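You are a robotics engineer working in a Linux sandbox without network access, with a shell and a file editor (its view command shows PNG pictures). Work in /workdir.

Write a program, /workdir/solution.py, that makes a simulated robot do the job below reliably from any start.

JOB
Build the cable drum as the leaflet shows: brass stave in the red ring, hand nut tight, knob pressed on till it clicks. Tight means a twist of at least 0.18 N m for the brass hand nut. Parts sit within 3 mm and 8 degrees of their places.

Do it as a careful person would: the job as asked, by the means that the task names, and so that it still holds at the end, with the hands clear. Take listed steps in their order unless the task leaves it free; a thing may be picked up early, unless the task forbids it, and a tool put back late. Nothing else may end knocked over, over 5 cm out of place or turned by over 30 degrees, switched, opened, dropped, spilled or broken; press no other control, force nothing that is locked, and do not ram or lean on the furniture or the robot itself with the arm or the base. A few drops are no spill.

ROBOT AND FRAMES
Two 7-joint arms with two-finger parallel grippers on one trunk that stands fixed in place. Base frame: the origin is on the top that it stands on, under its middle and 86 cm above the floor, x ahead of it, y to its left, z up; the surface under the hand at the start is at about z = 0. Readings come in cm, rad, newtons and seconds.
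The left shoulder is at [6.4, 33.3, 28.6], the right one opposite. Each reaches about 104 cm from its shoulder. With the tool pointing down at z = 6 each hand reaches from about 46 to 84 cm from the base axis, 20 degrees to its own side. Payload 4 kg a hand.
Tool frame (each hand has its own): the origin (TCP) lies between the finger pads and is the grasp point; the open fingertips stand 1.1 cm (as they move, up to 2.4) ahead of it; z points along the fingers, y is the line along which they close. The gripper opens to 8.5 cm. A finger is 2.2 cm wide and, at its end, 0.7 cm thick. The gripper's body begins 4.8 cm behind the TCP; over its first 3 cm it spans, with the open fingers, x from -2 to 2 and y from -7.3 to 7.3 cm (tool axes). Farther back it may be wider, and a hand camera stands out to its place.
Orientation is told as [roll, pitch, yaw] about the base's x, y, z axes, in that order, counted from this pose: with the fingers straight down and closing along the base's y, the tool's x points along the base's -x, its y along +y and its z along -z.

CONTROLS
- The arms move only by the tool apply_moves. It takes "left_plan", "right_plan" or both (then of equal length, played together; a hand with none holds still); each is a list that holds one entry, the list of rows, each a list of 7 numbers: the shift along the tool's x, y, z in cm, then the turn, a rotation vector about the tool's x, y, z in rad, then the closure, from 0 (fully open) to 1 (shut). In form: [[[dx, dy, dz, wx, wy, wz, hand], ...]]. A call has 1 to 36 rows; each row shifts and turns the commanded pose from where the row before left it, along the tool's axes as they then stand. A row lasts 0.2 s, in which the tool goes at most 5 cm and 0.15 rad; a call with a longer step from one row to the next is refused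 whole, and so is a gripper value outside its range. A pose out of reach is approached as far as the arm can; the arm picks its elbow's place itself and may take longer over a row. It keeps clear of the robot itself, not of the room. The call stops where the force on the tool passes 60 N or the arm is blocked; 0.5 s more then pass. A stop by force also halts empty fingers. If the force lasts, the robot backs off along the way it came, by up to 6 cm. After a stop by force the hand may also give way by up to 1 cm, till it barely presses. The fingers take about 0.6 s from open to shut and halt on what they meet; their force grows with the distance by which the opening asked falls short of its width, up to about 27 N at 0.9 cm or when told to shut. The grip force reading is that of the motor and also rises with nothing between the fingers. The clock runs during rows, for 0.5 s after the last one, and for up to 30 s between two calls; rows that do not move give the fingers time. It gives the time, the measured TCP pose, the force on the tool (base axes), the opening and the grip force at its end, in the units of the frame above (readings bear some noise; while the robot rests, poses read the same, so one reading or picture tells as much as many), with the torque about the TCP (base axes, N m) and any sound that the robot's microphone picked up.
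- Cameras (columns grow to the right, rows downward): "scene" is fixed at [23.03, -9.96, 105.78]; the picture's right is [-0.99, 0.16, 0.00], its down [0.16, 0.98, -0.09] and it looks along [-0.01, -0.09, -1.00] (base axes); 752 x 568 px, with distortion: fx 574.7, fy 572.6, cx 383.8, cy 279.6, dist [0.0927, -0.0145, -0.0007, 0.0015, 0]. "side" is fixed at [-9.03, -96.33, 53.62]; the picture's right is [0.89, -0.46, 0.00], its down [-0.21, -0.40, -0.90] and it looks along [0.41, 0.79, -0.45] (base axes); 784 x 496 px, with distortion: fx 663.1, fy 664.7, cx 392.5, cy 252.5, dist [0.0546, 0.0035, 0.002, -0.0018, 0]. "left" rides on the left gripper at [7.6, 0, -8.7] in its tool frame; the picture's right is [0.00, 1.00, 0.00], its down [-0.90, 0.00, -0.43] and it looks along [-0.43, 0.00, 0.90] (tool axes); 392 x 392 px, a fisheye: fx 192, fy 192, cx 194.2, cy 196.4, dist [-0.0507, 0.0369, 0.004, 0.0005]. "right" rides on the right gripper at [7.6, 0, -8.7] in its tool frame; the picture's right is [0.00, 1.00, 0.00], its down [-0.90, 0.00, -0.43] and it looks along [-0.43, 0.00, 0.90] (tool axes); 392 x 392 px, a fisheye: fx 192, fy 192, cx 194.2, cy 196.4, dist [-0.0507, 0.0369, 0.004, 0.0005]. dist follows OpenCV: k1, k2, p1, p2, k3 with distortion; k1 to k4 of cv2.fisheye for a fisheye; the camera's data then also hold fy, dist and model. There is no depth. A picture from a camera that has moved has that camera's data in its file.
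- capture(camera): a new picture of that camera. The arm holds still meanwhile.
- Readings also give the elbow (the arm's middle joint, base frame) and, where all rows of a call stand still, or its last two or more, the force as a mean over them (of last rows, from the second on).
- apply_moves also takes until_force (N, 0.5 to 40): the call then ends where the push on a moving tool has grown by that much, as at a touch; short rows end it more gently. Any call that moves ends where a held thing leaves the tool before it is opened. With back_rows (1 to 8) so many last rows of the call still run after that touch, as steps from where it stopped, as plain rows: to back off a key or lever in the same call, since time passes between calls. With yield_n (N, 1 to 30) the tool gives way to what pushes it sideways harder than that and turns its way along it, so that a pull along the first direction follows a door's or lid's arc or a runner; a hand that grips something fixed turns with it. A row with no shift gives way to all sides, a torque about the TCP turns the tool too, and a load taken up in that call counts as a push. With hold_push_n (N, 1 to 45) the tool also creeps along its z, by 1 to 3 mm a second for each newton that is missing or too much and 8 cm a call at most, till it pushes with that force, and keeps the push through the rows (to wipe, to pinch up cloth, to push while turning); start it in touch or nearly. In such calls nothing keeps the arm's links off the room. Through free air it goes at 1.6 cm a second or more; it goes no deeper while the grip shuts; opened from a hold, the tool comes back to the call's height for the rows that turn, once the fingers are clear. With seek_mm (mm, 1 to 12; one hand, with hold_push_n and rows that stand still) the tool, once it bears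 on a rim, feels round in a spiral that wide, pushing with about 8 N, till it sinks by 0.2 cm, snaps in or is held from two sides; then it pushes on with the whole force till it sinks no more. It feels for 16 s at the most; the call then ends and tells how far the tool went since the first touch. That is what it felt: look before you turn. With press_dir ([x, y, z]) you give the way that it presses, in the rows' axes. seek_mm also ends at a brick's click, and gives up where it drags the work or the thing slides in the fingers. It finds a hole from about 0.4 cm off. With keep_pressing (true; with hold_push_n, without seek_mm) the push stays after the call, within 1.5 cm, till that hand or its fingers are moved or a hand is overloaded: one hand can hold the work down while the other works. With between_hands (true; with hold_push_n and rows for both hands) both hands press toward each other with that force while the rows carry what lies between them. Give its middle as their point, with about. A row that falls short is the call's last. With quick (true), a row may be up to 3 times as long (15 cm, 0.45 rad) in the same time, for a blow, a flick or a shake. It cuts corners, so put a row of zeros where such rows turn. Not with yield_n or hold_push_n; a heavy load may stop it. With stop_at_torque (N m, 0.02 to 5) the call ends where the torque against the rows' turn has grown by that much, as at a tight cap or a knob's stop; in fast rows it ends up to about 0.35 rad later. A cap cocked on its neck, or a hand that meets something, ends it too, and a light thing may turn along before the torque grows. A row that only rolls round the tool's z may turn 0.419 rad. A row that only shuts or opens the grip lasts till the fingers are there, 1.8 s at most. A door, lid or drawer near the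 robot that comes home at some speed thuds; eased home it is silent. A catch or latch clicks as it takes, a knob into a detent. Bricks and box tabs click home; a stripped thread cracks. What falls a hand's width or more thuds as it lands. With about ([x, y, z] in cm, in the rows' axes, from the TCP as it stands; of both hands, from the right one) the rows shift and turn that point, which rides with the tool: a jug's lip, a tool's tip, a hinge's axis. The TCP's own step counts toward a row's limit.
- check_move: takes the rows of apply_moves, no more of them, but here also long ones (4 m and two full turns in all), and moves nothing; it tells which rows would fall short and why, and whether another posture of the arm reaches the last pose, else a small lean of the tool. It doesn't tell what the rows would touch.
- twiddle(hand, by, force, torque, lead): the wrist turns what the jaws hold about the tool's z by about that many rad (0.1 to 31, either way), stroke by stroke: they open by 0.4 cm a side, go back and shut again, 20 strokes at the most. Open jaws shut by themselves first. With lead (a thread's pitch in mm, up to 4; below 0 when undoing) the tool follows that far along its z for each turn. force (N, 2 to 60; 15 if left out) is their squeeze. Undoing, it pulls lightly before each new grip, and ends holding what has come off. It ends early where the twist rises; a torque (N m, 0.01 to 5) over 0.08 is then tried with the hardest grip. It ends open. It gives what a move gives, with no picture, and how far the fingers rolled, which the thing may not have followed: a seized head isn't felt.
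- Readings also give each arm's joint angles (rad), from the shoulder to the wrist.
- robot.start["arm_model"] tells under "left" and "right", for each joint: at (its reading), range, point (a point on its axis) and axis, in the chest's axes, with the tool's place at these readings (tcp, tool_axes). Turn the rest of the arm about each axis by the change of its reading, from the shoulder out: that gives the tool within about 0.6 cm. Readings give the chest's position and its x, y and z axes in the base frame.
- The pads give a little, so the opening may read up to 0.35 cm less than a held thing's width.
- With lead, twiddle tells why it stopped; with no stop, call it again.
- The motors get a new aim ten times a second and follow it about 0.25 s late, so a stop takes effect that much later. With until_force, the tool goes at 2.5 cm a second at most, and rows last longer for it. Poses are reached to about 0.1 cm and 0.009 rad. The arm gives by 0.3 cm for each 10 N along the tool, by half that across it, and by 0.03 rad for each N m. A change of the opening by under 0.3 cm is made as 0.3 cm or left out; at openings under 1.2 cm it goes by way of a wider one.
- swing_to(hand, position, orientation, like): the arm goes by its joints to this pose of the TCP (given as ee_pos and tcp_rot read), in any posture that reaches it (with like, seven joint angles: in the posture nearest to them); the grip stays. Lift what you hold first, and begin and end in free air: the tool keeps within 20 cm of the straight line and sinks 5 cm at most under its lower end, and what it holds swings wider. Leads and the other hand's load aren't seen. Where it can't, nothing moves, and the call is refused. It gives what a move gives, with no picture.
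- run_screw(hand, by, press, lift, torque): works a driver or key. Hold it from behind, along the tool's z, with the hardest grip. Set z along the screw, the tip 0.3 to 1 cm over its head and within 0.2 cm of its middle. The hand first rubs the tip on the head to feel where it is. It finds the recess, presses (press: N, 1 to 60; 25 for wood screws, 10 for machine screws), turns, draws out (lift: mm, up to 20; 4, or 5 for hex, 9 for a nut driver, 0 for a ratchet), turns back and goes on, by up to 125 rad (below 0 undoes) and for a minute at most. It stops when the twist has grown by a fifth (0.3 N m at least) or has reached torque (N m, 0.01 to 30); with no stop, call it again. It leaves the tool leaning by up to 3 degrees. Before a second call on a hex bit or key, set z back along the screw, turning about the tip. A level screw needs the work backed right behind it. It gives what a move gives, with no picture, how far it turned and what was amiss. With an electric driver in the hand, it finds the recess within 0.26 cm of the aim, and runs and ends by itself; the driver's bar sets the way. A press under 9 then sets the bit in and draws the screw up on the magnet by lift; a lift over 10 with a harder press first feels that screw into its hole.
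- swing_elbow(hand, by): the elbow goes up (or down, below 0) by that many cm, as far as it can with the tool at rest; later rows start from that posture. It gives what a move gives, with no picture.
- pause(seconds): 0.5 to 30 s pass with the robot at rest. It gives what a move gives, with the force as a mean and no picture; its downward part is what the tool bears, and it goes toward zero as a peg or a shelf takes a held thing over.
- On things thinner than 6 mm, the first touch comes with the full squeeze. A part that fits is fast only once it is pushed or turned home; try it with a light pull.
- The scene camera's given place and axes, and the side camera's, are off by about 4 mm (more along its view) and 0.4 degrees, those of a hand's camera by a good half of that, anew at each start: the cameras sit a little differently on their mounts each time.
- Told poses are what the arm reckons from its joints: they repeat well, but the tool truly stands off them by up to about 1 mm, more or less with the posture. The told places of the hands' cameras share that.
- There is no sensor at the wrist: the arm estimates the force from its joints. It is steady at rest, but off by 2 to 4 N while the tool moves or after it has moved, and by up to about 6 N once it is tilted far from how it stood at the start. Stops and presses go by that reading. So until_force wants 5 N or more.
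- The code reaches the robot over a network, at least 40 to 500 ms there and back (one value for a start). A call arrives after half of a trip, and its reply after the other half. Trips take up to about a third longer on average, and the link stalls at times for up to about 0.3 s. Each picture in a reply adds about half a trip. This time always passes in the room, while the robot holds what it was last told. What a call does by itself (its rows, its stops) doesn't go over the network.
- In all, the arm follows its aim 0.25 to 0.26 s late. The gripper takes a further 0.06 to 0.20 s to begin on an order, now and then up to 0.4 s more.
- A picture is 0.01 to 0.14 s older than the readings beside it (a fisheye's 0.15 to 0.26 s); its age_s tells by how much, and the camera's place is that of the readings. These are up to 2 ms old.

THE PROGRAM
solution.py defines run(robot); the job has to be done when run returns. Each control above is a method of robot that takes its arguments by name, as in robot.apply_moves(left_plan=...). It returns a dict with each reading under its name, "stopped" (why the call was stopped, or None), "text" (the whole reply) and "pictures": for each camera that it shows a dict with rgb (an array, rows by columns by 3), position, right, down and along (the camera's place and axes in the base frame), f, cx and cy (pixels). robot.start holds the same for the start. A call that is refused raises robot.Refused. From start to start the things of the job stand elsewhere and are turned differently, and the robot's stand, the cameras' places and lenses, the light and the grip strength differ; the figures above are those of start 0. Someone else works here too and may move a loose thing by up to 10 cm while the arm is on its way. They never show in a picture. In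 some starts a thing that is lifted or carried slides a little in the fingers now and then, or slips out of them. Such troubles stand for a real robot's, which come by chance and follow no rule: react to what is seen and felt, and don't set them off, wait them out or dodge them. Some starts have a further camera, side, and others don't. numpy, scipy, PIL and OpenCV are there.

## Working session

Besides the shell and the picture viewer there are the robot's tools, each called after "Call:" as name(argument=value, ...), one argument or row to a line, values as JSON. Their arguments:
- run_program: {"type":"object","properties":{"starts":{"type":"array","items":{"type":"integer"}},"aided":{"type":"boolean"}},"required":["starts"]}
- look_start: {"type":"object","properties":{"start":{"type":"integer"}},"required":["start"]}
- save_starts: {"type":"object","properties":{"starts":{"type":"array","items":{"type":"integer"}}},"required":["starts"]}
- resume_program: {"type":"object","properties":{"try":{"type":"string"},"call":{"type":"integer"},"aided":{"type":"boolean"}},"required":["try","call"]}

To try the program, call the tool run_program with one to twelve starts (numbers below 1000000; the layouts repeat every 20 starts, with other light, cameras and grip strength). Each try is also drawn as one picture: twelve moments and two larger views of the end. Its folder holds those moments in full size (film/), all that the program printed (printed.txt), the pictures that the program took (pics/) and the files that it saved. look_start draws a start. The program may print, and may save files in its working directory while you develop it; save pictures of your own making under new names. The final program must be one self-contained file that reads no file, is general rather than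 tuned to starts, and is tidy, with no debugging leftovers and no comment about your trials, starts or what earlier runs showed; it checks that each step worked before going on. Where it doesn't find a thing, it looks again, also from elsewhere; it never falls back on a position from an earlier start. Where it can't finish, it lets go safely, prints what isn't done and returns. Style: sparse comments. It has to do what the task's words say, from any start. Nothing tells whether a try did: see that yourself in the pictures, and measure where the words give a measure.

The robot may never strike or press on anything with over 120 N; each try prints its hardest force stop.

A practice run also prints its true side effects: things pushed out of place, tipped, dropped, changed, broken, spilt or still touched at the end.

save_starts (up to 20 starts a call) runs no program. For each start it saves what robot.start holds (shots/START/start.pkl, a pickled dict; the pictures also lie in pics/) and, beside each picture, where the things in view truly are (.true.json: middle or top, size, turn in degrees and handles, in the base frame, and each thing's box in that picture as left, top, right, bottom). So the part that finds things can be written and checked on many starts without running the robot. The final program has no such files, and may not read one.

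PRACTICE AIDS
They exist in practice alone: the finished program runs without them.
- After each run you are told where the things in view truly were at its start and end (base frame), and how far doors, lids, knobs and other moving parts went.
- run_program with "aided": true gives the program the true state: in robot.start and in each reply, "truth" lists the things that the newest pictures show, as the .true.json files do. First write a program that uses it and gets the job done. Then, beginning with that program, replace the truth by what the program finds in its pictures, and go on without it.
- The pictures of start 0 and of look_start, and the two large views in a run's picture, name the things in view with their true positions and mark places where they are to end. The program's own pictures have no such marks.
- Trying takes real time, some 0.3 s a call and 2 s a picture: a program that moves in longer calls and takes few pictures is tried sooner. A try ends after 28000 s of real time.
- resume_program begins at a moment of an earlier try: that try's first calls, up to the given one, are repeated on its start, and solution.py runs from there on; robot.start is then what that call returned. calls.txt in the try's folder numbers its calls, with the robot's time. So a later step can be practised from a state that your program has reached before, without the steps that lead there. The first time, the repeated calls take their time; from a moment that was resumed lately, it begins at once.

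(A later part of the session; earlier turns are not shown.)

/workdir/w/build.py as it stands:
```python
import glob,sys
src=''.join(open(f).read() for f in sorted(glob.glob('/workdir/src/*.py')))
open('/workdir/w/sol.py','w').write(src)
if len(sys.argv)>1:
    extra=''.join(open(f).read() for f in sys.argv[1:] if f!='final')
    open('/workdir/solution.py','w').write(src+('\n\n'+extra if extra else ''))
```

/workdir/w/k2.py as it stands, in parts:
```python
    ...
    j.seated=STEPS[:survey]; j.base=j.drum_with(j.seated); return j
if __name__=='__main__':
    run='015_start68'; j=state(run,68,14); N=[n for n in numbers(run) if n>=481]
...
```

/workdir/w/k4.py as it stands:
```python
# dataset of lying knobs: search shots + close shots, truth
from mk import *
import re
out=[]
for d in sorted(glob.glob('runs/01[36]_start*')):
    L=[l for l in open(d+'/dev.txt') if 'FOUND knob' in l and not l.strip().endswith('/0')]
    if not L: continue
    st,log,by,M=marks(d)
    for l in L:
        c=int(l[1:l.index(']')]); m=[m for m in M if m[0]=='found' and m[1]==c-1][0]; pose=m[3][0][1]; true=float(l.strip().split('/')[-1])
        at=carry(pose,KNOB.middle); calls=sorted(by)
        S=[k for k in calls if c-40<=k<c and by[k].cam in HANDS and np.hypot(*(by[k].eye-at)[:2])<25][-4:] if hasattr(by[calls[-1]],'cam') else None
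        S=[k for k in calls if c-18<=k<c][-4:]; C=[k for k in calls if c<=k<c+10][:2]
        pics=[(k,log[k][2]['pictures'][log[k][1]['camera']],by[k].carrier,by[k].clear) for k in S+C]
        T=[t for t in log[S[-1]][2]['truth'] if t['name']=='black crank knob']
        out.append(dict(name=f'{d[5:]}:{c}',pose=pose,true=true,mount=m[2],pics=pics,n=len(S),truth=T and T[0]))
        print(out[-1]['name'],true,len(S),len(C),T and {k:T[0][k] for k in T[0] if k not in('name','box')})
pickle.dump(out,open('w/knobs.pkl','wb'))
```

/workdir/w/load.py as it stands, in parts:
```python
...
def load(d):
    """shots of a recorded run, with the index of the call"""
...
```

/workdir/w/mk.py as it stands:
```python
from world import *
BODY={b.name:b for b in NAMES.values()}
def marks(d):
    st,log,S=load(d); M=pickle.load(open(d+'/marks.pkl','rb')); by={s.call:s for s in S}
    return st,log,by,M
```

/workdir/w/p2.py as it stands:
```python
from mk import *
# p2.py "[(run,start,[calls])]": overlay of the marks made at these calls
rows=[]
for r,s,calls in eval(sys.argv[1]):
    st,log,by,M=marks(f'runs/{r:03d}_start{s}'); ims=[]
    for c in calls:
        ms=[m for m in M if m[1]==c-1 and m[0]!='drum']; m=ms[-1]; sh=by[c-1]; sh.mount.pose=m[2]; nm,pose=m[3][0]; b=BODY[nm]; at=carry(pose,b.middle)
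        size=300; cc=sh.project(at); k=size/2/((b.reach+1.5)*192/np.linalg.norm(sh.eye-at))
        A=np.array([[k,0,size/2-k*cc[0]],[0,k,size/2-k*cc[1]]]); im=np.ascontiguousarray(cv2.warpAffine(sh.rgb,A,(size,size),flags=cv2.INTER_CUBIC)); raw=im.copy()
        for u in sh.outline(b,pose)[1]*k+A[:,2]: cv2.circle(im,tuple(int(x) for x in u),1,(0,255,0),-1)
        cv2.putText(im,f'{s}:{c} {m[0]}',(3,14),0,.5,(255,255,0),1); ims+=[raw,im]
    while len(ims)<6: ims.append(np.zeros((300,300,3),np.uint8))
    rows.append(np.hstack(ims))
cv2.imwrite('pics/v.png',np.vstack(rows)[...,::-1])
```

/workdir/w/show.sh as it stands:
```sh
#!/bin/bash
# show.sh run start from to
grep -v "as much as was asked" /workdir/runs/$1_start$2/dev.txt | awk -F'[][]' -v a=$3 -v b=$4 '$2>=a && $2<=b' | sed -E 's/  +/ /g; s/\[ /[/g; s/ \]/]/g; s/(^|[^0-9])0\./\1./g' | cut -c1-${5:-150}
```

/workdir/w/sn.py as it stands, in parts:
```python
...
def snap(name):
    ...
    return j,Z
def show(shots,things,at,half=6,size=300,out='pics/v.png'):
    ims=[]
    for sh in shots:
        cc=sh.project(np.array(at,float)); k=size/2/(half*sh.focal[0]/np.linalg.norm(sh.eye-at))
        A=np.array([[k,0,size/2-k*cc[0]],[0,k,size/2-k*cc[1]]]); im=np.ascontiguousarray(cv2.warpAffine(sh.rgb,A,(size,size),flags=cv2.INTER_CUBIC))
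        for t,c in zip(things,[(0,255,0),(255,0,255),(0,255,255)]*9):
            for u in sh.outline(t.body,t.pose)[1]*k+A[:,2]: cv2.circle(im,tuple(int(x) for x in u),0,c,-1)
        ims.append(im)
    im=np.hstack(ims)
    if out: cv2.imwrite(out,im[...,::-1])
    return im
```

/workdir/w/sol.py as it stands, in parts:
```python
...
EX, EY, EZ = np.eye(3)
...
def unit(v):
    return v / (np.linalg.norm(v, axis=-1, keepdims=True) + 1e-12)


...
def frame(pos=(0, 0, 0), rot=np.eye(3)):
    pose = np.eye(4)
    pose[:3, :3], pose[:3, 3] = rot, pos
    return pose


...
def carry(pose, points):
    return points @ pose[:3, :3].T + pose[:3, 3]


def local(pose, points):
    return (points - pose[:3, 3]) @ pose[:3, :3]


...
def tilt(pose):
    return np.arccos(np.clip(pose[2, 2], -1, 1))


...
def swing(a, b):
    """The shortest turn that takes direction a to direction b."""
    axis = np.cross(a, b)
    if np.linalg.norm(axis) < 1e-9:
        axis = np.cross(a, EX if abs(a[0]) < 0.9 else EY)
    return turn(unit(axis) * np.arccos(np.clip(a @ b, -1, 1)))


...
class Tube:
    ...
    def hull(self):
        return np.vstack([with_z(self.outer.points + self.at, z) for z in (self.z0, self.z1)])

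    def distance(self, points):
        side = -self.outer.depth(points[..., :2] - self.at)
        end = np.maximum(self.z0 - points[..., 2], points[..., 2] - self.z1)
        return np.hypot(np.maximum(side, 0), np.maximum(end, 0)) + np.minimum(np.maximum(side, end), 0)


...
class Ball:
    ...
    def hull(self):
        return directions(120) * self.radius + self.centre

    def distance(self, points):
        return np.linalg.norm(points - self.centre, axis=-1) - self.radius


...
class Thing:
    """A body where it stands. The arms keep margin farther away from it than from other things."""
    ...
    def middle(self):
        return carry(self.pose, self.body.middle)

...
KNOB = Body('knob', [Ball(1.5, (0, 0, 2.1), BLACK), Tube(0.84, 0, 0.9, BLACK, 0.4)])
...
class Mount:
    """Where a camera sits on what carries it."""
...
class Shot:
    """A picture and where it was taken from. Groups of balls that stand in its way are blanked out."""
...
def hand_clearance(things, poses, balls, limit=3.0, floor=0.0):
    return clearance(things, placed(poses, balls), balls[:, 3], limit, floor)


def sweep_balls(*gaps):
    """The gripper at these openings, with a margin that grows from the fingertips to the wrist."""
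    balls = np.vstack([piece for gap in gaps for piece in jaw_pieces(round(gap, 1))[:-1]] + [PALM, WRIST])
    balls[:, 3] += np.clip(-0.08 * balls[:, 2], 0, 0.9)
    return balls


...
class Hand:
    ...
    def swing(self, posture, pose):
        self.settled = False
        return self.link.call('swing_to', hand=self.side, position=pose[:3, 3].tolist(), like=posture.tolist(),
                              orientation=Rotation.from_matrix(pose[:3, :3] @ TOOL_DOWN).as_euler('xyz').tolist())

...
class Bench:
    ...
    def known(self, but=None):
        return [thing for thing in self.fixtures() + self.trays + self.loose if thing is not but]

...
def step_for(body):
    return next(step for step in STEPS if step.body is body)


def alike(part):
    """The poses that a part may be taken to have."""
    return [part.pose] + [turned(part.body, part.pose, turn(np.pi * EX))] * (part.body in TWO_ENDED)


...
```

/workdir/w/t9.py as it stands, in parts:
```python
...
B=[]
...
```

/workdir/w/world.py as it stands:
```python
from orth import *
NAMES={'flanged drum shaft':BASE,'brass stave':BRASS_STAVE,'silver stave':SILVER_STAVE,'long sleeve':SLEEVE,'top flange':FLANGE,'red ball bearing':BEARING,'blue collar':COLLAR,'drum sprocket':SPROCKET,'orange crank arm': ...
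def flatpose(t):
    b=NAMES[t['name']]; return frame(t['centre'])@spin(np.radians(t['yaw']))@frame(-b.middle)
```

```bash
cd /workdir; export OMP_NUM_THREADS=1; sed -i "s/01\[36\]_start/016_start/; /by\[k\].cam in HANDS/d" w/k4.py; python3 w/k4.py; cat > w/k5.py <<'E'
from sn import *
D=pickle.load(open('w/knobs.pkl','rb'))
def shots(d):
    m=Mount(d['mount']); S=[]
    for k,p,car,clear in d['pics']:
        s=Shot(p,m,car); s.clear=clear; S.append(s)
    return S
def posed(d,tl,ball=None):
    p=d['pose']; ball=carry(p,2.1*EZ) if ball is None else ball; ax=np.r_[unit(p[:2,2])*np.sin(tl),np.cos(tl)]
    return frame(ball,swing(EZ,ax))@frame(-2.1*EZ)
if __name__=='__main__':
    rows=[]
    for d in D:
        S=shots(d); S=S[:2]+S[-2:]; at=carry(d['pose'],KNOB.middle)
        a=show(S,[],at,2.8,150,None); b=show(S,[Thing(KNOB,posed(d,np.radians(d['true'])))],at,2.8,150,None)
        im=np.hstack([(255*(a/255)**.6).astype(np.uint8),b]); cv2.putText(im,f"{d['name']} {d['true']}",(2,12),0,.4,(255,255,0)); rows.append(im)
    cv2.imwrite('pics/v.png',np.vstack(rows)[...,::-1])
E
python3 w/k5.py
```

```text
016_start80:726 104.0 4 2 {'centre': [22.8, -18.0, 1.5], 'size': [3.0, 3.0, 3.6], 'yaw': -84.0, 'tilt': 104, 'foot_top_z': [-0.7, 3.7]}
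016_start80:755 104.0 4 2 {'centre': [14.6, -2.5, 1.5], 'size': [3.0, 3.0, 3.6], 'yaw': 156.0, 'tilt': 104, 'foot_top_z': [-0.7, 3.7]}
016_start80:785 104.0 4 2 {'centre': [14.7, -2.2, 1.5], 'size': [3.0, 3.0, 3.6], 'yaw': -162.0, 'tilt': 104, 'foot_top_z': [-0.7, 3.7]}
016_start80:1042 88.0 4 2 {'centre': [13.9, -2.0, 1.4], 'size': [3.0, 3.0, 3.6], 'yaw': -94.0, 'tilt': 88, 'foot_top_z': [-0.5, 3.3]}
016_start85:645 88.0 4 2 {'centre': [32.8, 1.7, 2.4], 'size': [3.0, 3.0, 3.6], 'yaw': 175.0, 'tilt': 88, 'foot_top_z': [0.5, 4.3]}
016_start92:647 137.0 4 0 {'centre': [28.6, 19.2, 1.7], 'size': [3.0, 3.0, 3.6], 'yaw': -131.0, 'tilt': 137, 'foot_top_z': [-0.9, 4.3]}
016_start94:711 87.0 4 2 {'centre': [25.7, 29.4, 1.4], 'size': [3.0, 3.0, 3.6], 'yaw': 166.0, 'tilt': 87, 'foot_top_z': [-0.8, 3.6]}Traceback (most recent call last):
  File "/workdir/w/k4.py", line 6, in <module>
    L=[l for l in open(d+'/dev.txt') if 'FOUND knob' in l and not l.strip().endswith('/0')]
                  ~~~~^^^^^^^^^^^^^^
FileNotFoundError: [Errno 2] No such file or directory: 'runs/016_start96/dev.txt'
Traceback (most recent call last):
  File "/workdir/w/k5.py", line 2, in <module>
    D=pickle.load(open('w/knobs.pkl','rb'))
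                  ~~~~^^^^^^^^^^^^^^^^^^^^
FileNotFoundError: [Errno 2] No such file or directory: 'w/knobs.pkl'
```

View /workdir/pics/v.png

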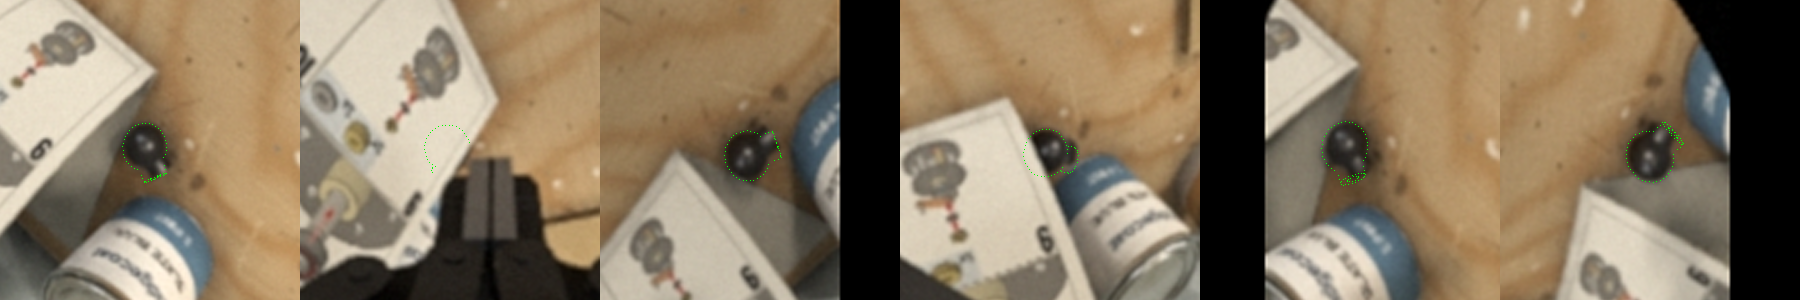

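```bash
cd /workdir; export OMP_NUM_THREADS=1; rm -rf runs/016_start96; python3 w/k4.py | tail -2; python3 w/k5.py
```

```text
016_start99:639 85.0 3 2 {'centre': [41.1, 15.7, 1.4], 'size': [3.0, 3.0, 3.6], 'yaw': 133.0, 'tilt': 85, 'foot_top_z': [-0.6, 3.4]}
016_start99:898 87.0 3 2 {'centre': [30.2, 53.5, 1.4], 'size': [3.0, 3.0, 3.6], 'yaw': -13.0, 'tilt': 87, 'foot_top_z': [-0.8, 3.6]}
```

View /workdir/pics/v.png

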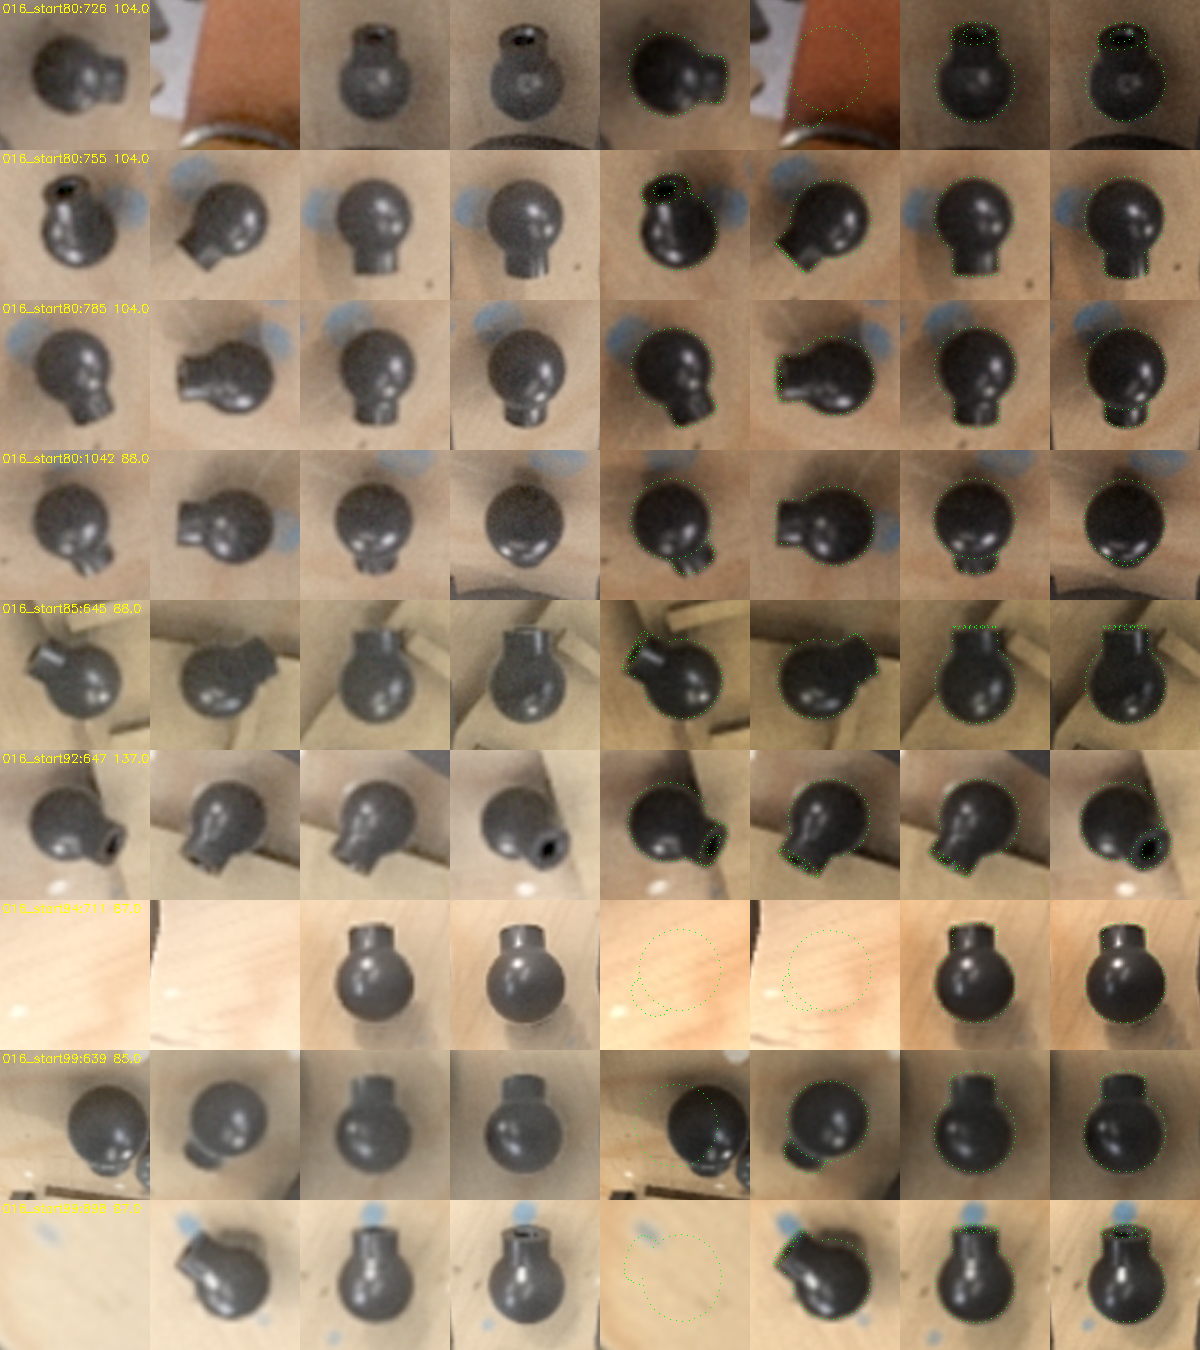

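```bash
cd /workdir; export OMP_NUM_THREADS=1; cat w/dev.py w/drop.py > src_016/extra.txt; cat w/build.py; (python3 w/snap.py 016 92 646 > /tmp/s92.txt 2>&1; python3 w/snap.py 016 85 449 509 > /tmp/s85.txt 2>&1; python3 w/snap.py 016 93 283 > /tmp/s93.txt 2>&1 ) & (python3 w/snap.py 016 80 246 269 293 > /tmp/s80.txt 2>&1; python3 w/snap.py 016 97 197 266 > /tmp/s97.txt 2>&1;  python3 w/snap.py 016 87 587 640 > /tmp/s87.txt 2>&1 ) & sleep 5; w/show.sh 016 97 107 199 170 | head -20
```

```text
import glob,sys
src=''.join(open(f).read() for f in sorted(glob.glob('/workdir/src/*.py')))
open('/workdir/w/sol.py','w').write(src)
if len(sys.argv)>1:
    extra=''.join(open(f).read() for f in sys.argv[1:] if f!='final')
    open('/workdir/solution.py','w').write(src+('\n\n'+extra if extra else ''))
[107] DROP silver stave [37.29 31.34 13.92]
[109] heard thud
[110] TROUBLE the arm was stopped on its way: injected slip (merit .27 gap .0)
[117] find silver stave .20 [50.22 7.19 .96] | err [-1.08 .59 .26] tilt 72.0/90 2
[125] find silver stave .19 [51.21 6.61 .7] | err [-.09 .01 .] tilt 90.0/90 4
[138] find silver stave .19 [51.3 6.65 .7] | err [-. .05 .] tilt 90.0/90 8
[144] find silver stave .18 [51.27 6.86 1.28] | err [-.03 .26 .58] tilt 76.2/90 10
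[163] find silver stave .19 [51.27 6.86 1.28] | err [-.03 .26 .58] tilt 76.2/90 16
[169] find silver stave .21 [51.25 6.87 1.29] | err [-.05 .27 .59] tilt 75.6/90 18
[191] find silver stave .21 [51.23 6.89 1.36] | err [-.07 .29 .66] tilt 74.2/90 25
[198] find silver stave .20 [51.23 6.89 1.36] | err [-.07 .29 .66] tilt 74.6/90 27
[198] FOUND silver stave [51.23 6.89 1.36] from [37.27 31.36 13.87] | err [-.07 .29 .66] tilt 74.6/90
[198] TAKE silver stave [48.31 44.56 4.5] tilt 0 cost 1.9 lean 0 w 1.4/3.2 left t 524.4
```

```bash
cd /workdir; sleep 400; cat /tmp/s9?.txt /tmp/s8?.txt; ls snaps | grep 016
```

```text
92 end at 646: asked capture
016_92_646.pkl
```

```bash
cd /workdir; export OMP_NUM_THREADS=1; python3 w/p2.py "[(16,87,[573,588,595]),(16,87,[602,605,611]),(16,85,[450,510]),(16,97,[198]),(16,80,[151,247])]"
```

```text
(no output)
```

View /workdir/pics/v.png

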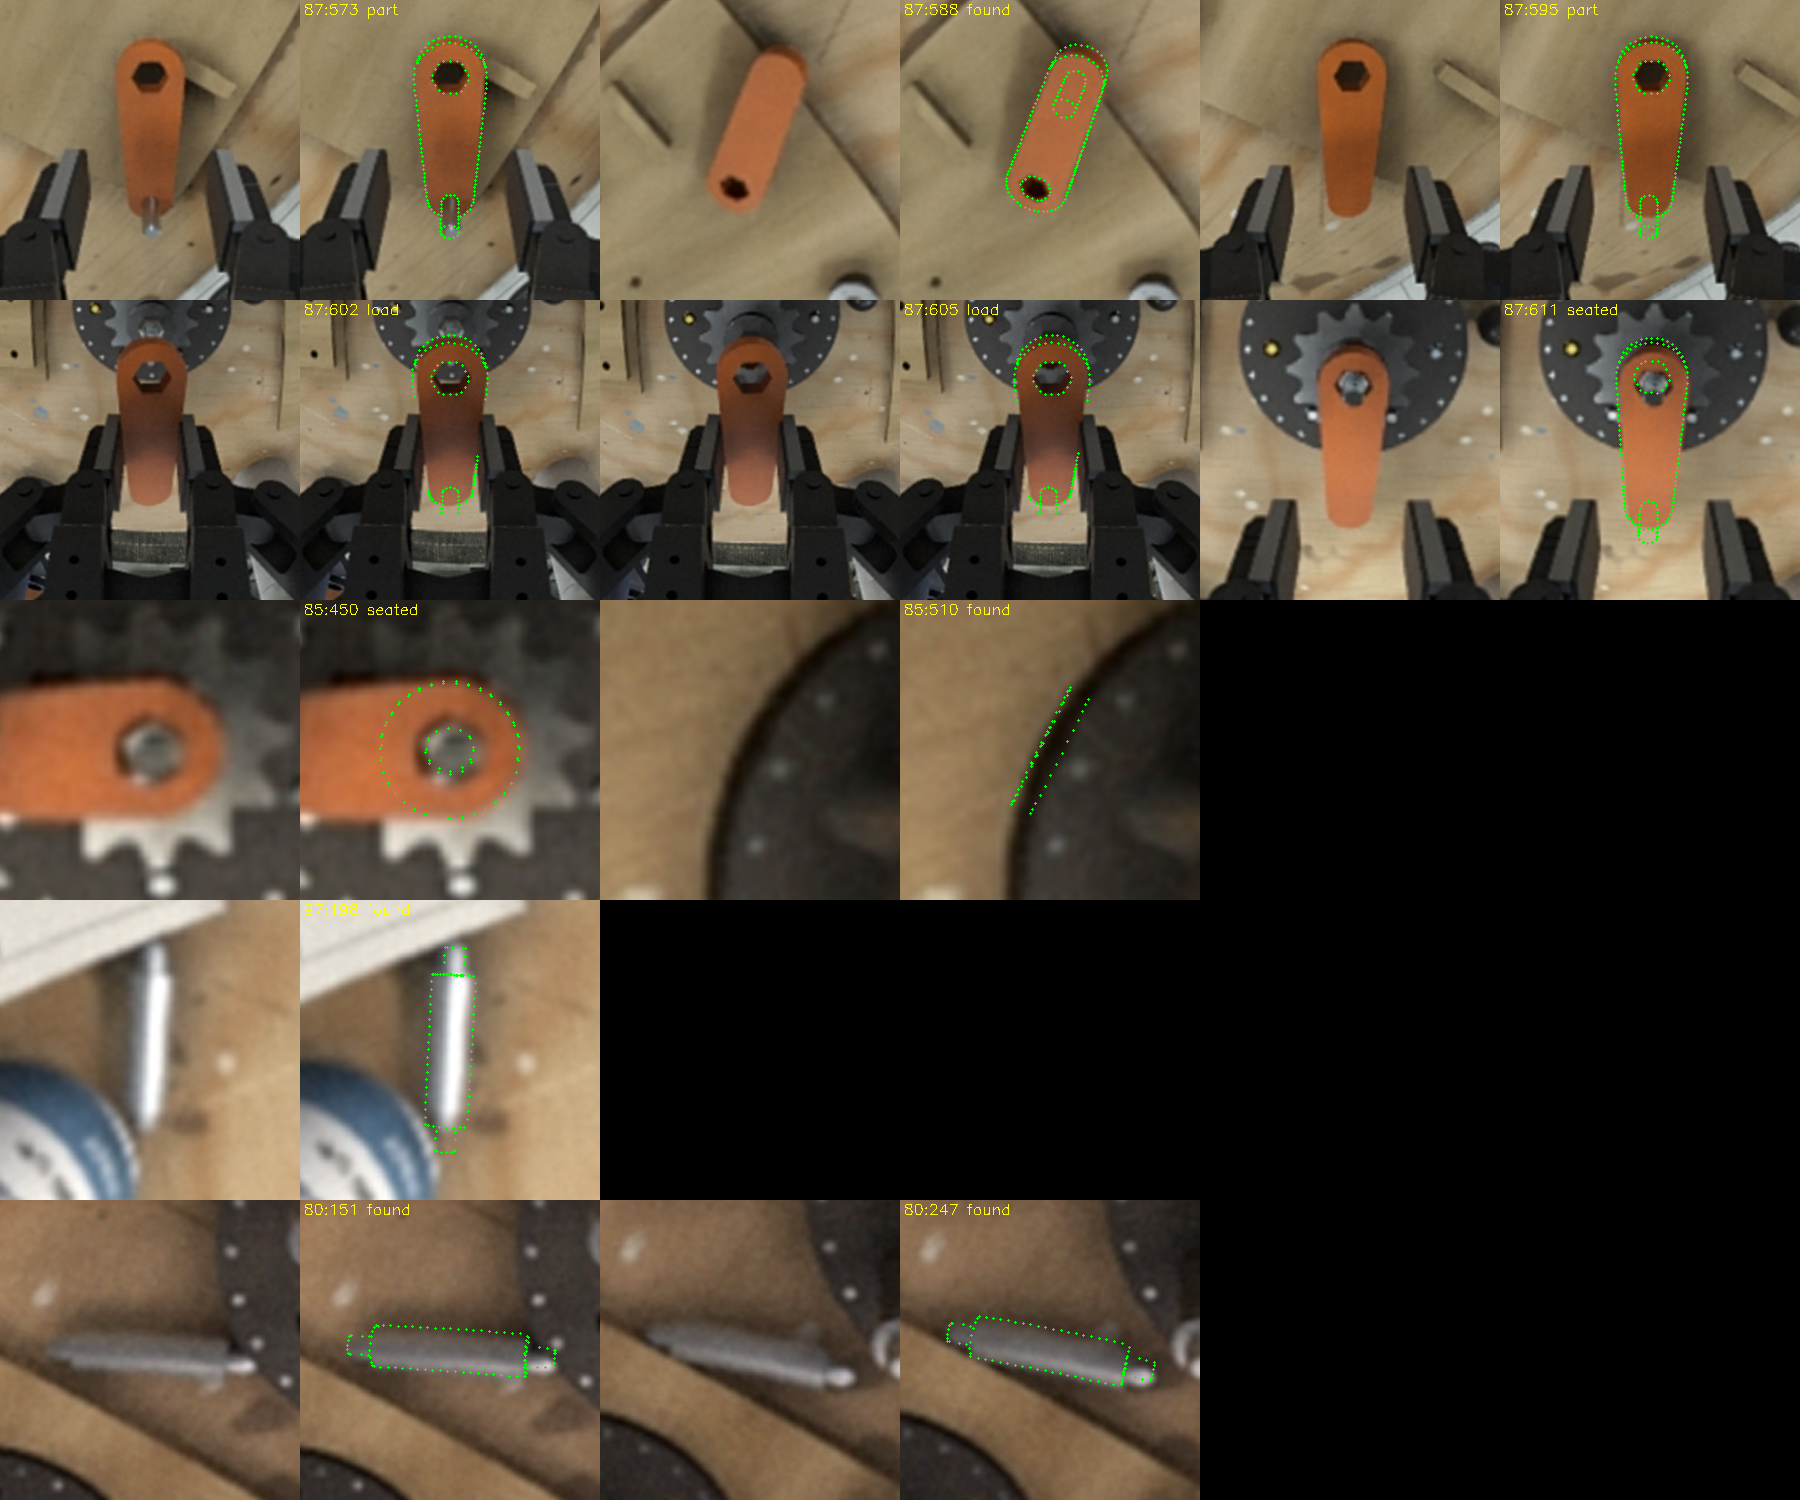

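```bash
cd /workdir; cat /tmp/s9?.txt /tmp/s8?.txt; ls snaps | grep 016; sed -n 95,366p src/10_geom.py
```

```text
92 end at 646: asked capture
016_80_246.pkl
016_92_646.pkl
def around(count, first=0.0):
    return first + np.arange(count) * 2 * np.pi / count


def swing(a, b):
    """The shortest turn that takes direction a to direction b."""
    axis = np.cross(a, b)
    if np.linalg.norm(axis) < 1e-9:
        axis = np.cross(a, EX if abs(a[0]) < 0.9 else EY)
    return turn(unit(axis) * np.arccos(np.clip(a @ b, -1, 1)))


def between(a, b, share):
    rot = a[:3, :3] @ turn(turn_vector(a[:3, :3].T @ b[:3, :3]) * share)
    return frame(a[:3, 3] + (b[:3, 3] - a[:3, 3]) * share, rot)


def apart(a, b):
    return np.linalg.norm(a[:3, 3] - b[:3, 3]), np.linalg.norm(turn_vector(a[:3, :3].T @ b[:3, :3]))


# ---------------------------------------------------------------- shapes

class Outline:
    """A circle (given its radius) or a star-shaped polygon (given its corners, anticlockwise)."""

    def __init__(self, shape):
        self.round = np.isscalar(shape)
        if self.round:
            self.reach = shape
            angles = around(int(np.clip(shape * 28, 12, 72)))
            self.points, self.normals = polar(shape, angles), polar(1.0, angles)
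            return
        corners = np.asarray(shape, float)
        sides = np.roll(corners, -1, 0) - corners
        lengths = np.linalg.norm(sides, axis=1)
        ends = np.cumsum(lengths)

        def walk(count):
            way = (np.arange(count) + 0.5) * ends[-1] / count
            i = np.searchsorted(ends, way)
            return corners[i] + sides[i] * (1 - (ends[i] - way) / lengths[i])[:, None], unit(sides[i])

        self.points, along = walk(6 * int(np.clip(ends[-1] / 1.3, 3, 16)))
        self.normals = along[:, ::-1] * (1, -1)
        bearings = np.arctan2(corners[:, 1], corners[:, 0])
        facing = ((around(720, -np.pi)[:, None] - bearings) % (2 * np.pi)).argmin(1)
        outward = unit(sides[:, ::-1] * (1, -1))
        self.lines = np.column_stack([outward, (outward * corners).sum(1)])[facing]
        self.reach = np.linalg.norm(corners, axis=1).max()

    def depth(self, xy):
        x, y = xy[..., 0], xy[..., 1]
        inside = self.reach - np.hypot(x, y)
        if self.round:
            return inside
        line = self.lines[np.rint(np.arctan2(y, x) * 360 / np.pi + 360).astype(int) % 720]
        return np.minimum(line[..., 2] - line[..., 0] * x - line[..., 1] * y, inside)

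    def grazed(self, eye):
        """Points at which a line of sight from eye touches the outline."""
        if self.round:
            distance = np.hypot(*eye)
            if distance <= self.reach:
                return np.zeros((0, 2))
            side = np.arccos(self.reach / distance)
            return polar(self.reach, np.arctan2(eye[1], eye[0]) + np.array([side, -side]))
        facing = ((eye - self.points) * self.normals).sum(1) > 0
        change = np.flatnonzero(facing != np.roll(facing, -1))
        return (self.points[change] + np.roll(self.points, -1, 0)[change]) / 2


def with_z(xy, z):
    return np.column_stack([xy, np.broadcast_to(z, len(xy))])


def rim(outline, z, at=(0, 0)):
    return with_z(outline.points + at, z), with_z(outline.normals[:, ::-1] * (-1, 1), 0)


class Tube:
    """An upright prism with an optional bore."""

    def __init__(self, outer, z0, z1, stuff, bore=None, at=(0, 0)):
        self.outer, self.bore = Outline(outer), None if bore is None else Outline(bore)
        self.z0, self.z1, self.at, self.stuff = z0, z1, np.array(at, float), stuff

    def moved(self, shift):
        twin = copy.copy(self)
        twin.at, twin.z0, twin.z1 = self.at + shift[:2], self.z0 + shift[2], self.z1 + shift[2]
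        return twin

    @property
    def rims(self):
        return [rim(o, z, self.at) for o in (self.outer, self.bore) if o for z in (self.z0, self.z1)]

    def silhouette(self, eye):
        heights = np.arange(self.z0 + 0.25, self.z1 - 0.2, 0.25)
        feet = self.outer.grazed(eye[:2] - self.at) + self.at
        points = with_z(np.repeat(feet, len(heights), 0), np.tile(heights, len(feet)))
        return points, np.broadcast_to(EZ, points.shape)

    def hides(self, points, ways):
        rise = np.where(np.abs(ways[:, 2]) < 1e-6, 1e-6, ways[:, 2])
        a, b = (self.z0 + 0.01 - points[:, 2]) / rise, (self.z1 - 0.01 - points[:, 2]) / rise
        near, far = np.maximum(np.minimum(a, b), 0.0), np.minimum(np.maximum(a, b), 1.0)
        start, step = points[:, :2] - self.at, ways[:, :2]
        closest = -(start * step).sum(1) / ((step * step).sum(1) + 1e-9)
        span = self.outer.reach / (np.linalg.norm(step, axis=1) + 1e-9)
        offsets = np.array([0.0] if self.outer.round else [-1, -0.6, -0.3, 0, 0.3, 0.6, 1])
        shares = np.clip(closest[:, None] + span[:, None] * offsets, near[:, None], far[:, None])
        hit = (self.outer.depth(start[:, None] + step[:, None] * shares[..., None]) > 0.03).any(1)
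        if self.bore:
            hit &= np.minimum(self.bore.depth(start + step * near[:, None]),
                              self.bore.depth(start + step * far[:, None])) < -0.03
        return hit & (near < far)

    def skin(self, pitch):
        line = np.arange(-self.outer.reach, self.outer.reach, pitch) + pitch / 2
        grid = np.stack(np.meshgrid(line, line), -1).reshape(-1, 2)
        keep = self.outer.depth(grid) > 0.08
        if self.bore:
            keep &= self.bore.depth(grid) < -0.08
        cap = grid[keep] + self.at
        yield with_z(cap, self.z1), np.tile(EZ, (len(cap), 1))
        yield with_z(cap, self.z0), np.tile(-EZ, (len(cap), 1))
        for z in np.arange(self.z0 + 0.15, self.z1 - 0.05, pitch):
            yield with_z(self.outer.points + self.at, z), with_z(self.outer.normals, 0)

    def hull(self):
        return np.vstack([with_z(self.outer.points + self.at, z) for z in (self.z0, self.z1)])

    def distance(self, points):
        side = -self.outer.depth(points[..., :2] - self.at)
        end = np.maximum(self.z0 - points[..., 2], points[..., 2] - self.z1)
        return np.hypot(np.maximum(side, 0), np.maximum(end, 0)) + np.minimum(np.maximum(side, end), 0)


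def directions(count):
    z = 1 - (2 * np.arange(count) + 1) / count
    return with_z(polar(np.sqrt(1 - z * z), np.arange(count) * 2.39996), z)


class Ball:
    rims = []

    def __init__(self, radius, centre, stuff):
        self.radius, self.centre, self.stuff = radius, np.array(centre, float), stuff

    def moved(self, shift):
        return Ball(self.radius, self.centre + shift, self.stuff)

    def silhouette(self, eye):
        sine = self.radius / np.linalg.norm(eye - self.centre)
        rot = swing(EZ, unit(eye - self.centre))
        ring = polar(1.0, around(40))
        points = with_z(ring * np.sqrt(1 - sine ** 2), sine) * self.radius
        return points @ rot.T + self.centre, with_z(ring[:, ::-1] * (-1, 1), 0) @ rot.T

    def hides(self, points, ways):
        start = points - self.centre
        share = np.clip(-(start * ways).sum(1) / (ways * ways).sum(1), 0, 1)
        return np.linalg.norm(start + ways * share[:, None], axis=1) < self.radius - 0.03

    def skin(self, pitch):
        normals = directions(int(12 * (self.radius / pitch) ** 2))
        yield normals * self.radius + self.centre, normals

    def hull(self):
        return directions(120) * self.radius + self.centre

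    def distance(self, points):
        return np.linalg.norm(points - self.centre, axis=-1) - self.radius


class Body:
    """Solids and printed outlines (shape, z, centre). A part's z axis is the one that ends up vertical."""

    def __init__(self, name, solids, marks=()):
        self.name, self.solids, self.marks = name, solids, list(marks)
        rims = [r for s in solids for r in s.rims] + [rim(Outline(r), z, at) for r, z, at in marks]
        self.rims = np.vstack([r[0] for r in rims]), np.vstack([r[1] for r in rims])
        self.hull = np.vstack([s.hull() for s in solids])
        self.middle = (self.hull.min(0) + self.hull.max(0)) / 2
        self.height = self.hull[:, 2].max()
        self.reach = np.linalg.norm(self.hull - self.middle, axis=1).max()

    def joined(self, other, shift):
        marks = [(shape, z + shift[2], shift[:2] + at) for shape, z, at in other.marks]
        return Body(self.name, self.solids + [s.moved(shift) for s in other.solids], self.marks + marks)

    @cached_property
    def skin(self):
        """Points of the outer surface, their normals and what they are made of."""
        pieces = [(*piece, s.stuff) for s in self.solids for piece in s.skin(max(0.25, self.reach / 14))]
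        points, normals = np.vstack([p[0] for p in pieces]), np.vstack([p[1] for p in pieces])
        stuffs = np.concatenate([np.full(len(p[0]), p[2]) for p in pieces])
        outer = self.distance(points + normals * 0.05) > 0
        return points[outer], normals[outer], stuffs[outer]

    def hides(self, points, eye):
        ways = eye - points
        return np.any([s.hides(points, ways) for s in self.solids], 0)

    def edges(self, eye):
        """Points and tangents of the edges that show from eye."""
        lines = [self.rims] + [s.silhouette(eye) for s in self.solids]
        points, tangents = np.vstack([l[0] for l in lines]), np.vstack([l[1] for l in lines])
        seen = ~self.hides(points, eye)
        return points[seen], tangents[seen]

    def faces(self, eye):
        """The skin that shows from eye."""
        points, normals, stuffs = self.skin
        front = np.flatnonzero((unit(eye - points) * normals).sum(1) > 0.2)
        front = front[~self.hides(points[front], eye)]
        return points[front], normals[front], stuffs[front]

    def distance(self, points):
        return np.min([s.distance(points) for s in self.solids], 0)


class Thing:
    """A body where it stands. The arms keep margin farther away from it than from other things."""

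    def __init__(self, body, pose, margin=0.0):
        self.body, self.pose, self.margin = body, pose, margin

    @property
    def middle(self):
        return carry(self.pose, self.body.middle)

    def distance(self, points):
        return self.body.distance(local(self.pose, points))

    def hides(self, points, eye):
        ways = unit(points - eye)
        near = np.linalg.norm(np.cross(ways, self.middle - eye), axis=1) < self.body.reach
        if near.any():
            near[near] = self.body.hides(local(self.pose, points[near]), local(self.pose, eye))
        return near


def clearance(things, centres, radii, limit=3.0, floor=0.0):
    """The least gap between each set of balls and the floor or the things, up to limit."""
    points, radii = centres.reshape(-1, 3), np.broadcast_to(radii, centres.shape[:-1]).ravel()
    gaps = np.minimum(points[:, 2] - radii - floor, limit)
    if len(points):
        low, high = points.min(0) - radii.max() - limit, points.max(0) + radii.max() + limit
        squares = (points * points).sum(1)
    for thing in things if len(points) else ():
        middle, reach = thing.middle, thing.body.reach + thing.margin
        if (middle > low - reach).all() and (middle < high + reach).all():
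            near = np.flatnonzero(squares - 2 * points @ middle + middle @ middle < (reach + radii + limit) ** 2)
            gaps[near] = np.minimum(gaps[near], thing.distance(points[near]) - radii[near] - thing.margin)
    return gaps.reshape(centres.shape[:-1]).min(-1)


def hexagon(across_flats):
    return polar(across_flats / np.sqrt(3), around(6, np.pi / 6))


def box(x0, x1, y0, y1, z0, z1, stuff=0):
    w, d = abs(x1 - x0) / 2, abs(y1 - y0) / 2
    return Tube([(w, d), (-w, d), (-w, -d), (w, -d)], z0, z1, stuff, at=((x0 + x1) / 2, (y0 + y1) / 2))


def rod(start, end, radius, margin=0.0):
    body = Body('rod', [Tube(radius, 0, np.linalg.norm(np.subtract(end, start)), 0)])
    return Thing(body, frame(start, swing(EZ, unit(np.subtract(end, start)))), margin)
```

```bash
cd /workdir; export OMP_NUM_THREADS=1; cat > w/why.py <<'E'
"""why.py SNAP x y z tilt : clearances of the best grips on the lost part (refitted near x,y,z), with a map"""
from sn import *
def plan_map(j,part,extra=(),out='pics/v.png',half=13):
    k=24; c=part.middle[:2]; im=np.full((2*half*k,2*half*k,3),255,np.uint8)
    things=[t for t in j.known()+j.room if t is not part]
    S=sorted(((carry(t.pose,s.hull()),t) for t in things+[part] for s in t.body.solids),key=lambda p:p[0][:,2].max())
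    for h,t in S:
        if h[:,2].min()>25: continue
        uv=np.rint(((h[:,:2]-c)*(1,-1)+half)*k).astype(np.int32); z=h[:,2].max(); col=(0,0,255) if t is part else (int(max(0,230-z*14)),)*3
        if t in j.room or z>20: cv2.polylines(im,[cv2.convexHull(uv)],True,(255,0,0),2)
        else: cv2.fillConvexPoly(im,cv2.convexHull(uv),col)
    for p in extra: cv2.circle(im,tuple(np.rint(((p[:2]-c)*(1,-1)+half)*k).astype(int)),3,(0,160,0),-1)
    if out: cv2.imwrite(out,im)
    return im
def why(j,part,n=4):
    things=[t for t in j.known()+j.room if t is not part]; near=[t for t in things if t.distance(part.middle)<25]; res=[]
    for g in step_for(part.body).any_grips:
        balls=sweep_balls(g.opening,g.width)
        for pose in alike(part):
            tools=pose@g.poses; tools=tools[tools[:,2,2]<0.1]
            if not len(tools): continue
            c=hand_clearance(near,tools,balls,1.0); i=c.argmax(); res.append((c[i],g,tools[i],balls))
    res.sort(key=lambda r:-r[0])
    for c,g,tool,balls in res[:n]:
        print('clear %.2f cost %.1f w %.1f/%.1f'%(c,g.cost,g.width,g.opening),'z',tool[:3,2],'y',tool[:3,1],{t.body.name[:9]:round(float(hand_clearance([t],tool[None],balls,1.0,-99)[0]),2) for t in near if hand_clearance([t],tool[None],balls,1.0,-99)[0]<.5},'floor %.2f'%hand_clearance([],tool[None],balls,1.0)[0])
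def case(name):
    j,Z=snap(name); run,s,c=name.split('_'); M=pickle.load(open(f'runs/{run}_start{s}/marks.pkl','rb'))
    if j.lost is not None and (m:=[m for m in M if m[0]=='found' and m[1] in (int(c),int(c)-1,int(c)+1)]): part=Thing(j.lost.body,m[0][3][0][1]); j.loose.insert(0,part); j.lost=None
    else: part=j.loose[0]
    return j,part
if __name__=='__main__':
    ims=[]
    for name in sys.argv[1:]:
        j,part=case(name); print(name,part.body.name,part.middle,local(j.leaflet,part.middle),np.degrees(tilt(part.pose))); why(j,part); ims.append(plan_map(j,part,out=None))
    cv2.imwrite('pics/v.png',np.hstack(ims))
E
ls snaps | grep 016; python3 w/why.py 016_92_646 016_80_246
```

```text
016_80_246.pkl
016_92_646.pkl
016_92_646 knob [28.64 19.11  1.62] [-21.09  13.74   1.62] 139.92168193077504
clear -0.58 cost 4.2 w 3.0/3.8 z [ 0.16 -0.86 -0.49] y [-0.8   0.18 -0.57] {'drum shaf': -0.45, 'tray of s': -0.5} floor -0.58
clear -0.62 cost 4.2 w 3.0/3.8 z [-0.6   0.47 -0.65] y [-0.21 -0.87 -0.44] {'drum shaf': -0.62, 'tray of s': -0.58, 'tins and ': 0.07} floor -0.27
clear -0.64 cost 3.9 w 3.0/3.8 z [-0.6   0.47 -0.65] y [0.21 0.87 0.44] {'drum shaf': -0.63, 'tray of s': -0.64, 'tins and ': 0.11} floor -0.40
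clear -0.64 cost 3.9 w 3.0/3.8 z [-0.6   0.47 -0.65] y [-0.21 -0.87 -0.44] {'drum shaf': -0.63, 'tray of s': -0.64, 'tins and ': 0.11} floor -0.40
016_80_246 silver stave [36.59 -6.06  0.69] [-14.3   33.53   0.69] 89.9999962684207
clear -0.09 cost 4.0 w 1.4/2.2 z [ 0.   -0.01 -1.  ] y [ 0.36 -0.93  0.01] {'drum shaf': 0.15, 'tray of s': -0.09} floor 0.30
clear -0.09 cost 4.0 w 1.4/2.2 z [ 0.   -0.01 -1.  ] y [-0.36  0.93 -0.01] {'drum shaf': 0.15, 'tray of s': -0.09} floor 0.30
clear -0.13 cost 3.3 w 1.4/3.2 z [-0.09  0.23 -0.97] y [-0.35  0.9   0.25] {'drum shaf': -0.08, 'tray of s': -0.12} floor -0.13
clear -0.13 cost 3.3 w 1.4/3.2 z [-0.09  0.23 -0.97] y [ 0.35 -0.9  -0.25] {'drum shaf': -0.08, 'tray of s': -0.12} floor -0.13
```

View /workdir/pics/v.png

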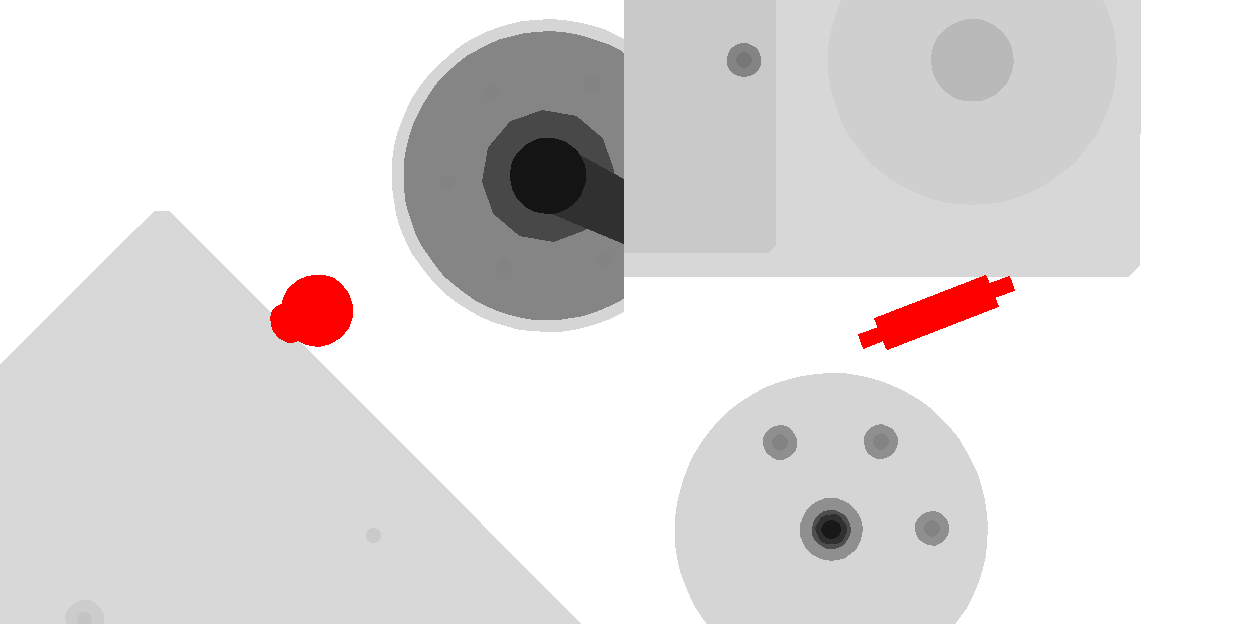

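```bash
cd /workdir; export OMP_NUM_THREADS=1; ls snaps | grep 016; ps aux | grep snap.py | grep -v grep | awk '{print $10,$12,$13,$14,$15}'; cat > w/prof.py <<'E'
from t9 import *
import cProfile,pstats,signal
class Stop(BaseException): pass
def h(*a): raise Stop
signal.signal(signal.SIGALRM,h); signal.alarm(150)
p=cProfile.Profile(); s=int(sys.argv[1]); sys.argv=sys.argv[:1]
try: p.runcall(job,s)
except Stop: print(B[-1].line)
pstats.Stats(p).sort_stats('cumtime').print_stats(22)
E
python3 w/prof.py 9 | cut -c1-150 | grep -v "^$"
```

```text
016_80_246.pkl
016_80_269.pkl
016_85_449.pkl
016_92_646.pkl
8:59 w/snap.py 016 80 246
3:04 w/snap.py 016 85 449
 9 sle2/30 sil2/0 sil2/15
         18306832 function calls (18306810 primitive calls) in 149.986 seconds
   Ordered by: cumulative time
   List reduced from 446 to 22 due to restriction <22>
   ncalls  tottime  percall  cumtime  percall filename:lineno(function)
        1    0.001    0.001  150.003  150.003 /workdir/w/t9.py:37(job)
        4    0.000    0.000  149.489   37.372 /workdir/w/sol.py:2021(install)
        4    0.001    0.000  148.478   37.119 /workdir/w/sol.py:1894(fetch)
        4    0.131    0.033  147.981   36.995 /workdir/w/sol.py:1729(plan_to_seat)
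     1742    0.896    0.001  139.248    0.080 /workdir/w/sol.py:1676(reachings)
    16295   19.105    0.001   90.041    0.006 /workdir/w/sol.py:338(clearance)
    13695    0.163    0.000   87.623    0.006 /workdir/w/sol.py:967(hand_clearance)
      395    0.088    0.000   84.718    0.214 /workdir/w/sol.py:1716(seatings)
      392    0.086    0.000   56.128    0.143 /workdir/w/sol.py:1702(picks)
   134765    0.333    0.000   49.851    0.000 /workdir/w/sol.py:327(distance)
     6706    4.457    0.001   47.916    0.007 /workdir/w/sol.py:1020(solve)
   134767    1.126    0.000   46.329    0.000 /workdir/w/sol.py:313(distance)
   339077   23.210    0.000   41.258    0.000 /workdir/w/sol.py:227(distance)
     1295    0.269    0.000   35.876    0.028 /workdir/w/sol.py:1258(options)
     1295    0.208    0.000   24.432    0.019 /workdir/w/sol.py:1032(postures)
    40282    5.693    0.000   21.160    0.001 /workdir/w/sol.py:43(turn_vector)
   344133   17.691    0.000   18.109    0.000 /workdir/w/sol.py:146(depth)
    42258    1.805    0.000   17.894    0.000 /workdir/w/sol.py:1013(jacobian)
  1048963   15.726    0.000   15.726    0.000 {method 'reduce' of 'numpy.ufunc' objects}
    46457    7.286    0.000    7.834    0.000 /workdir/w/sol.py:996(links)
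```

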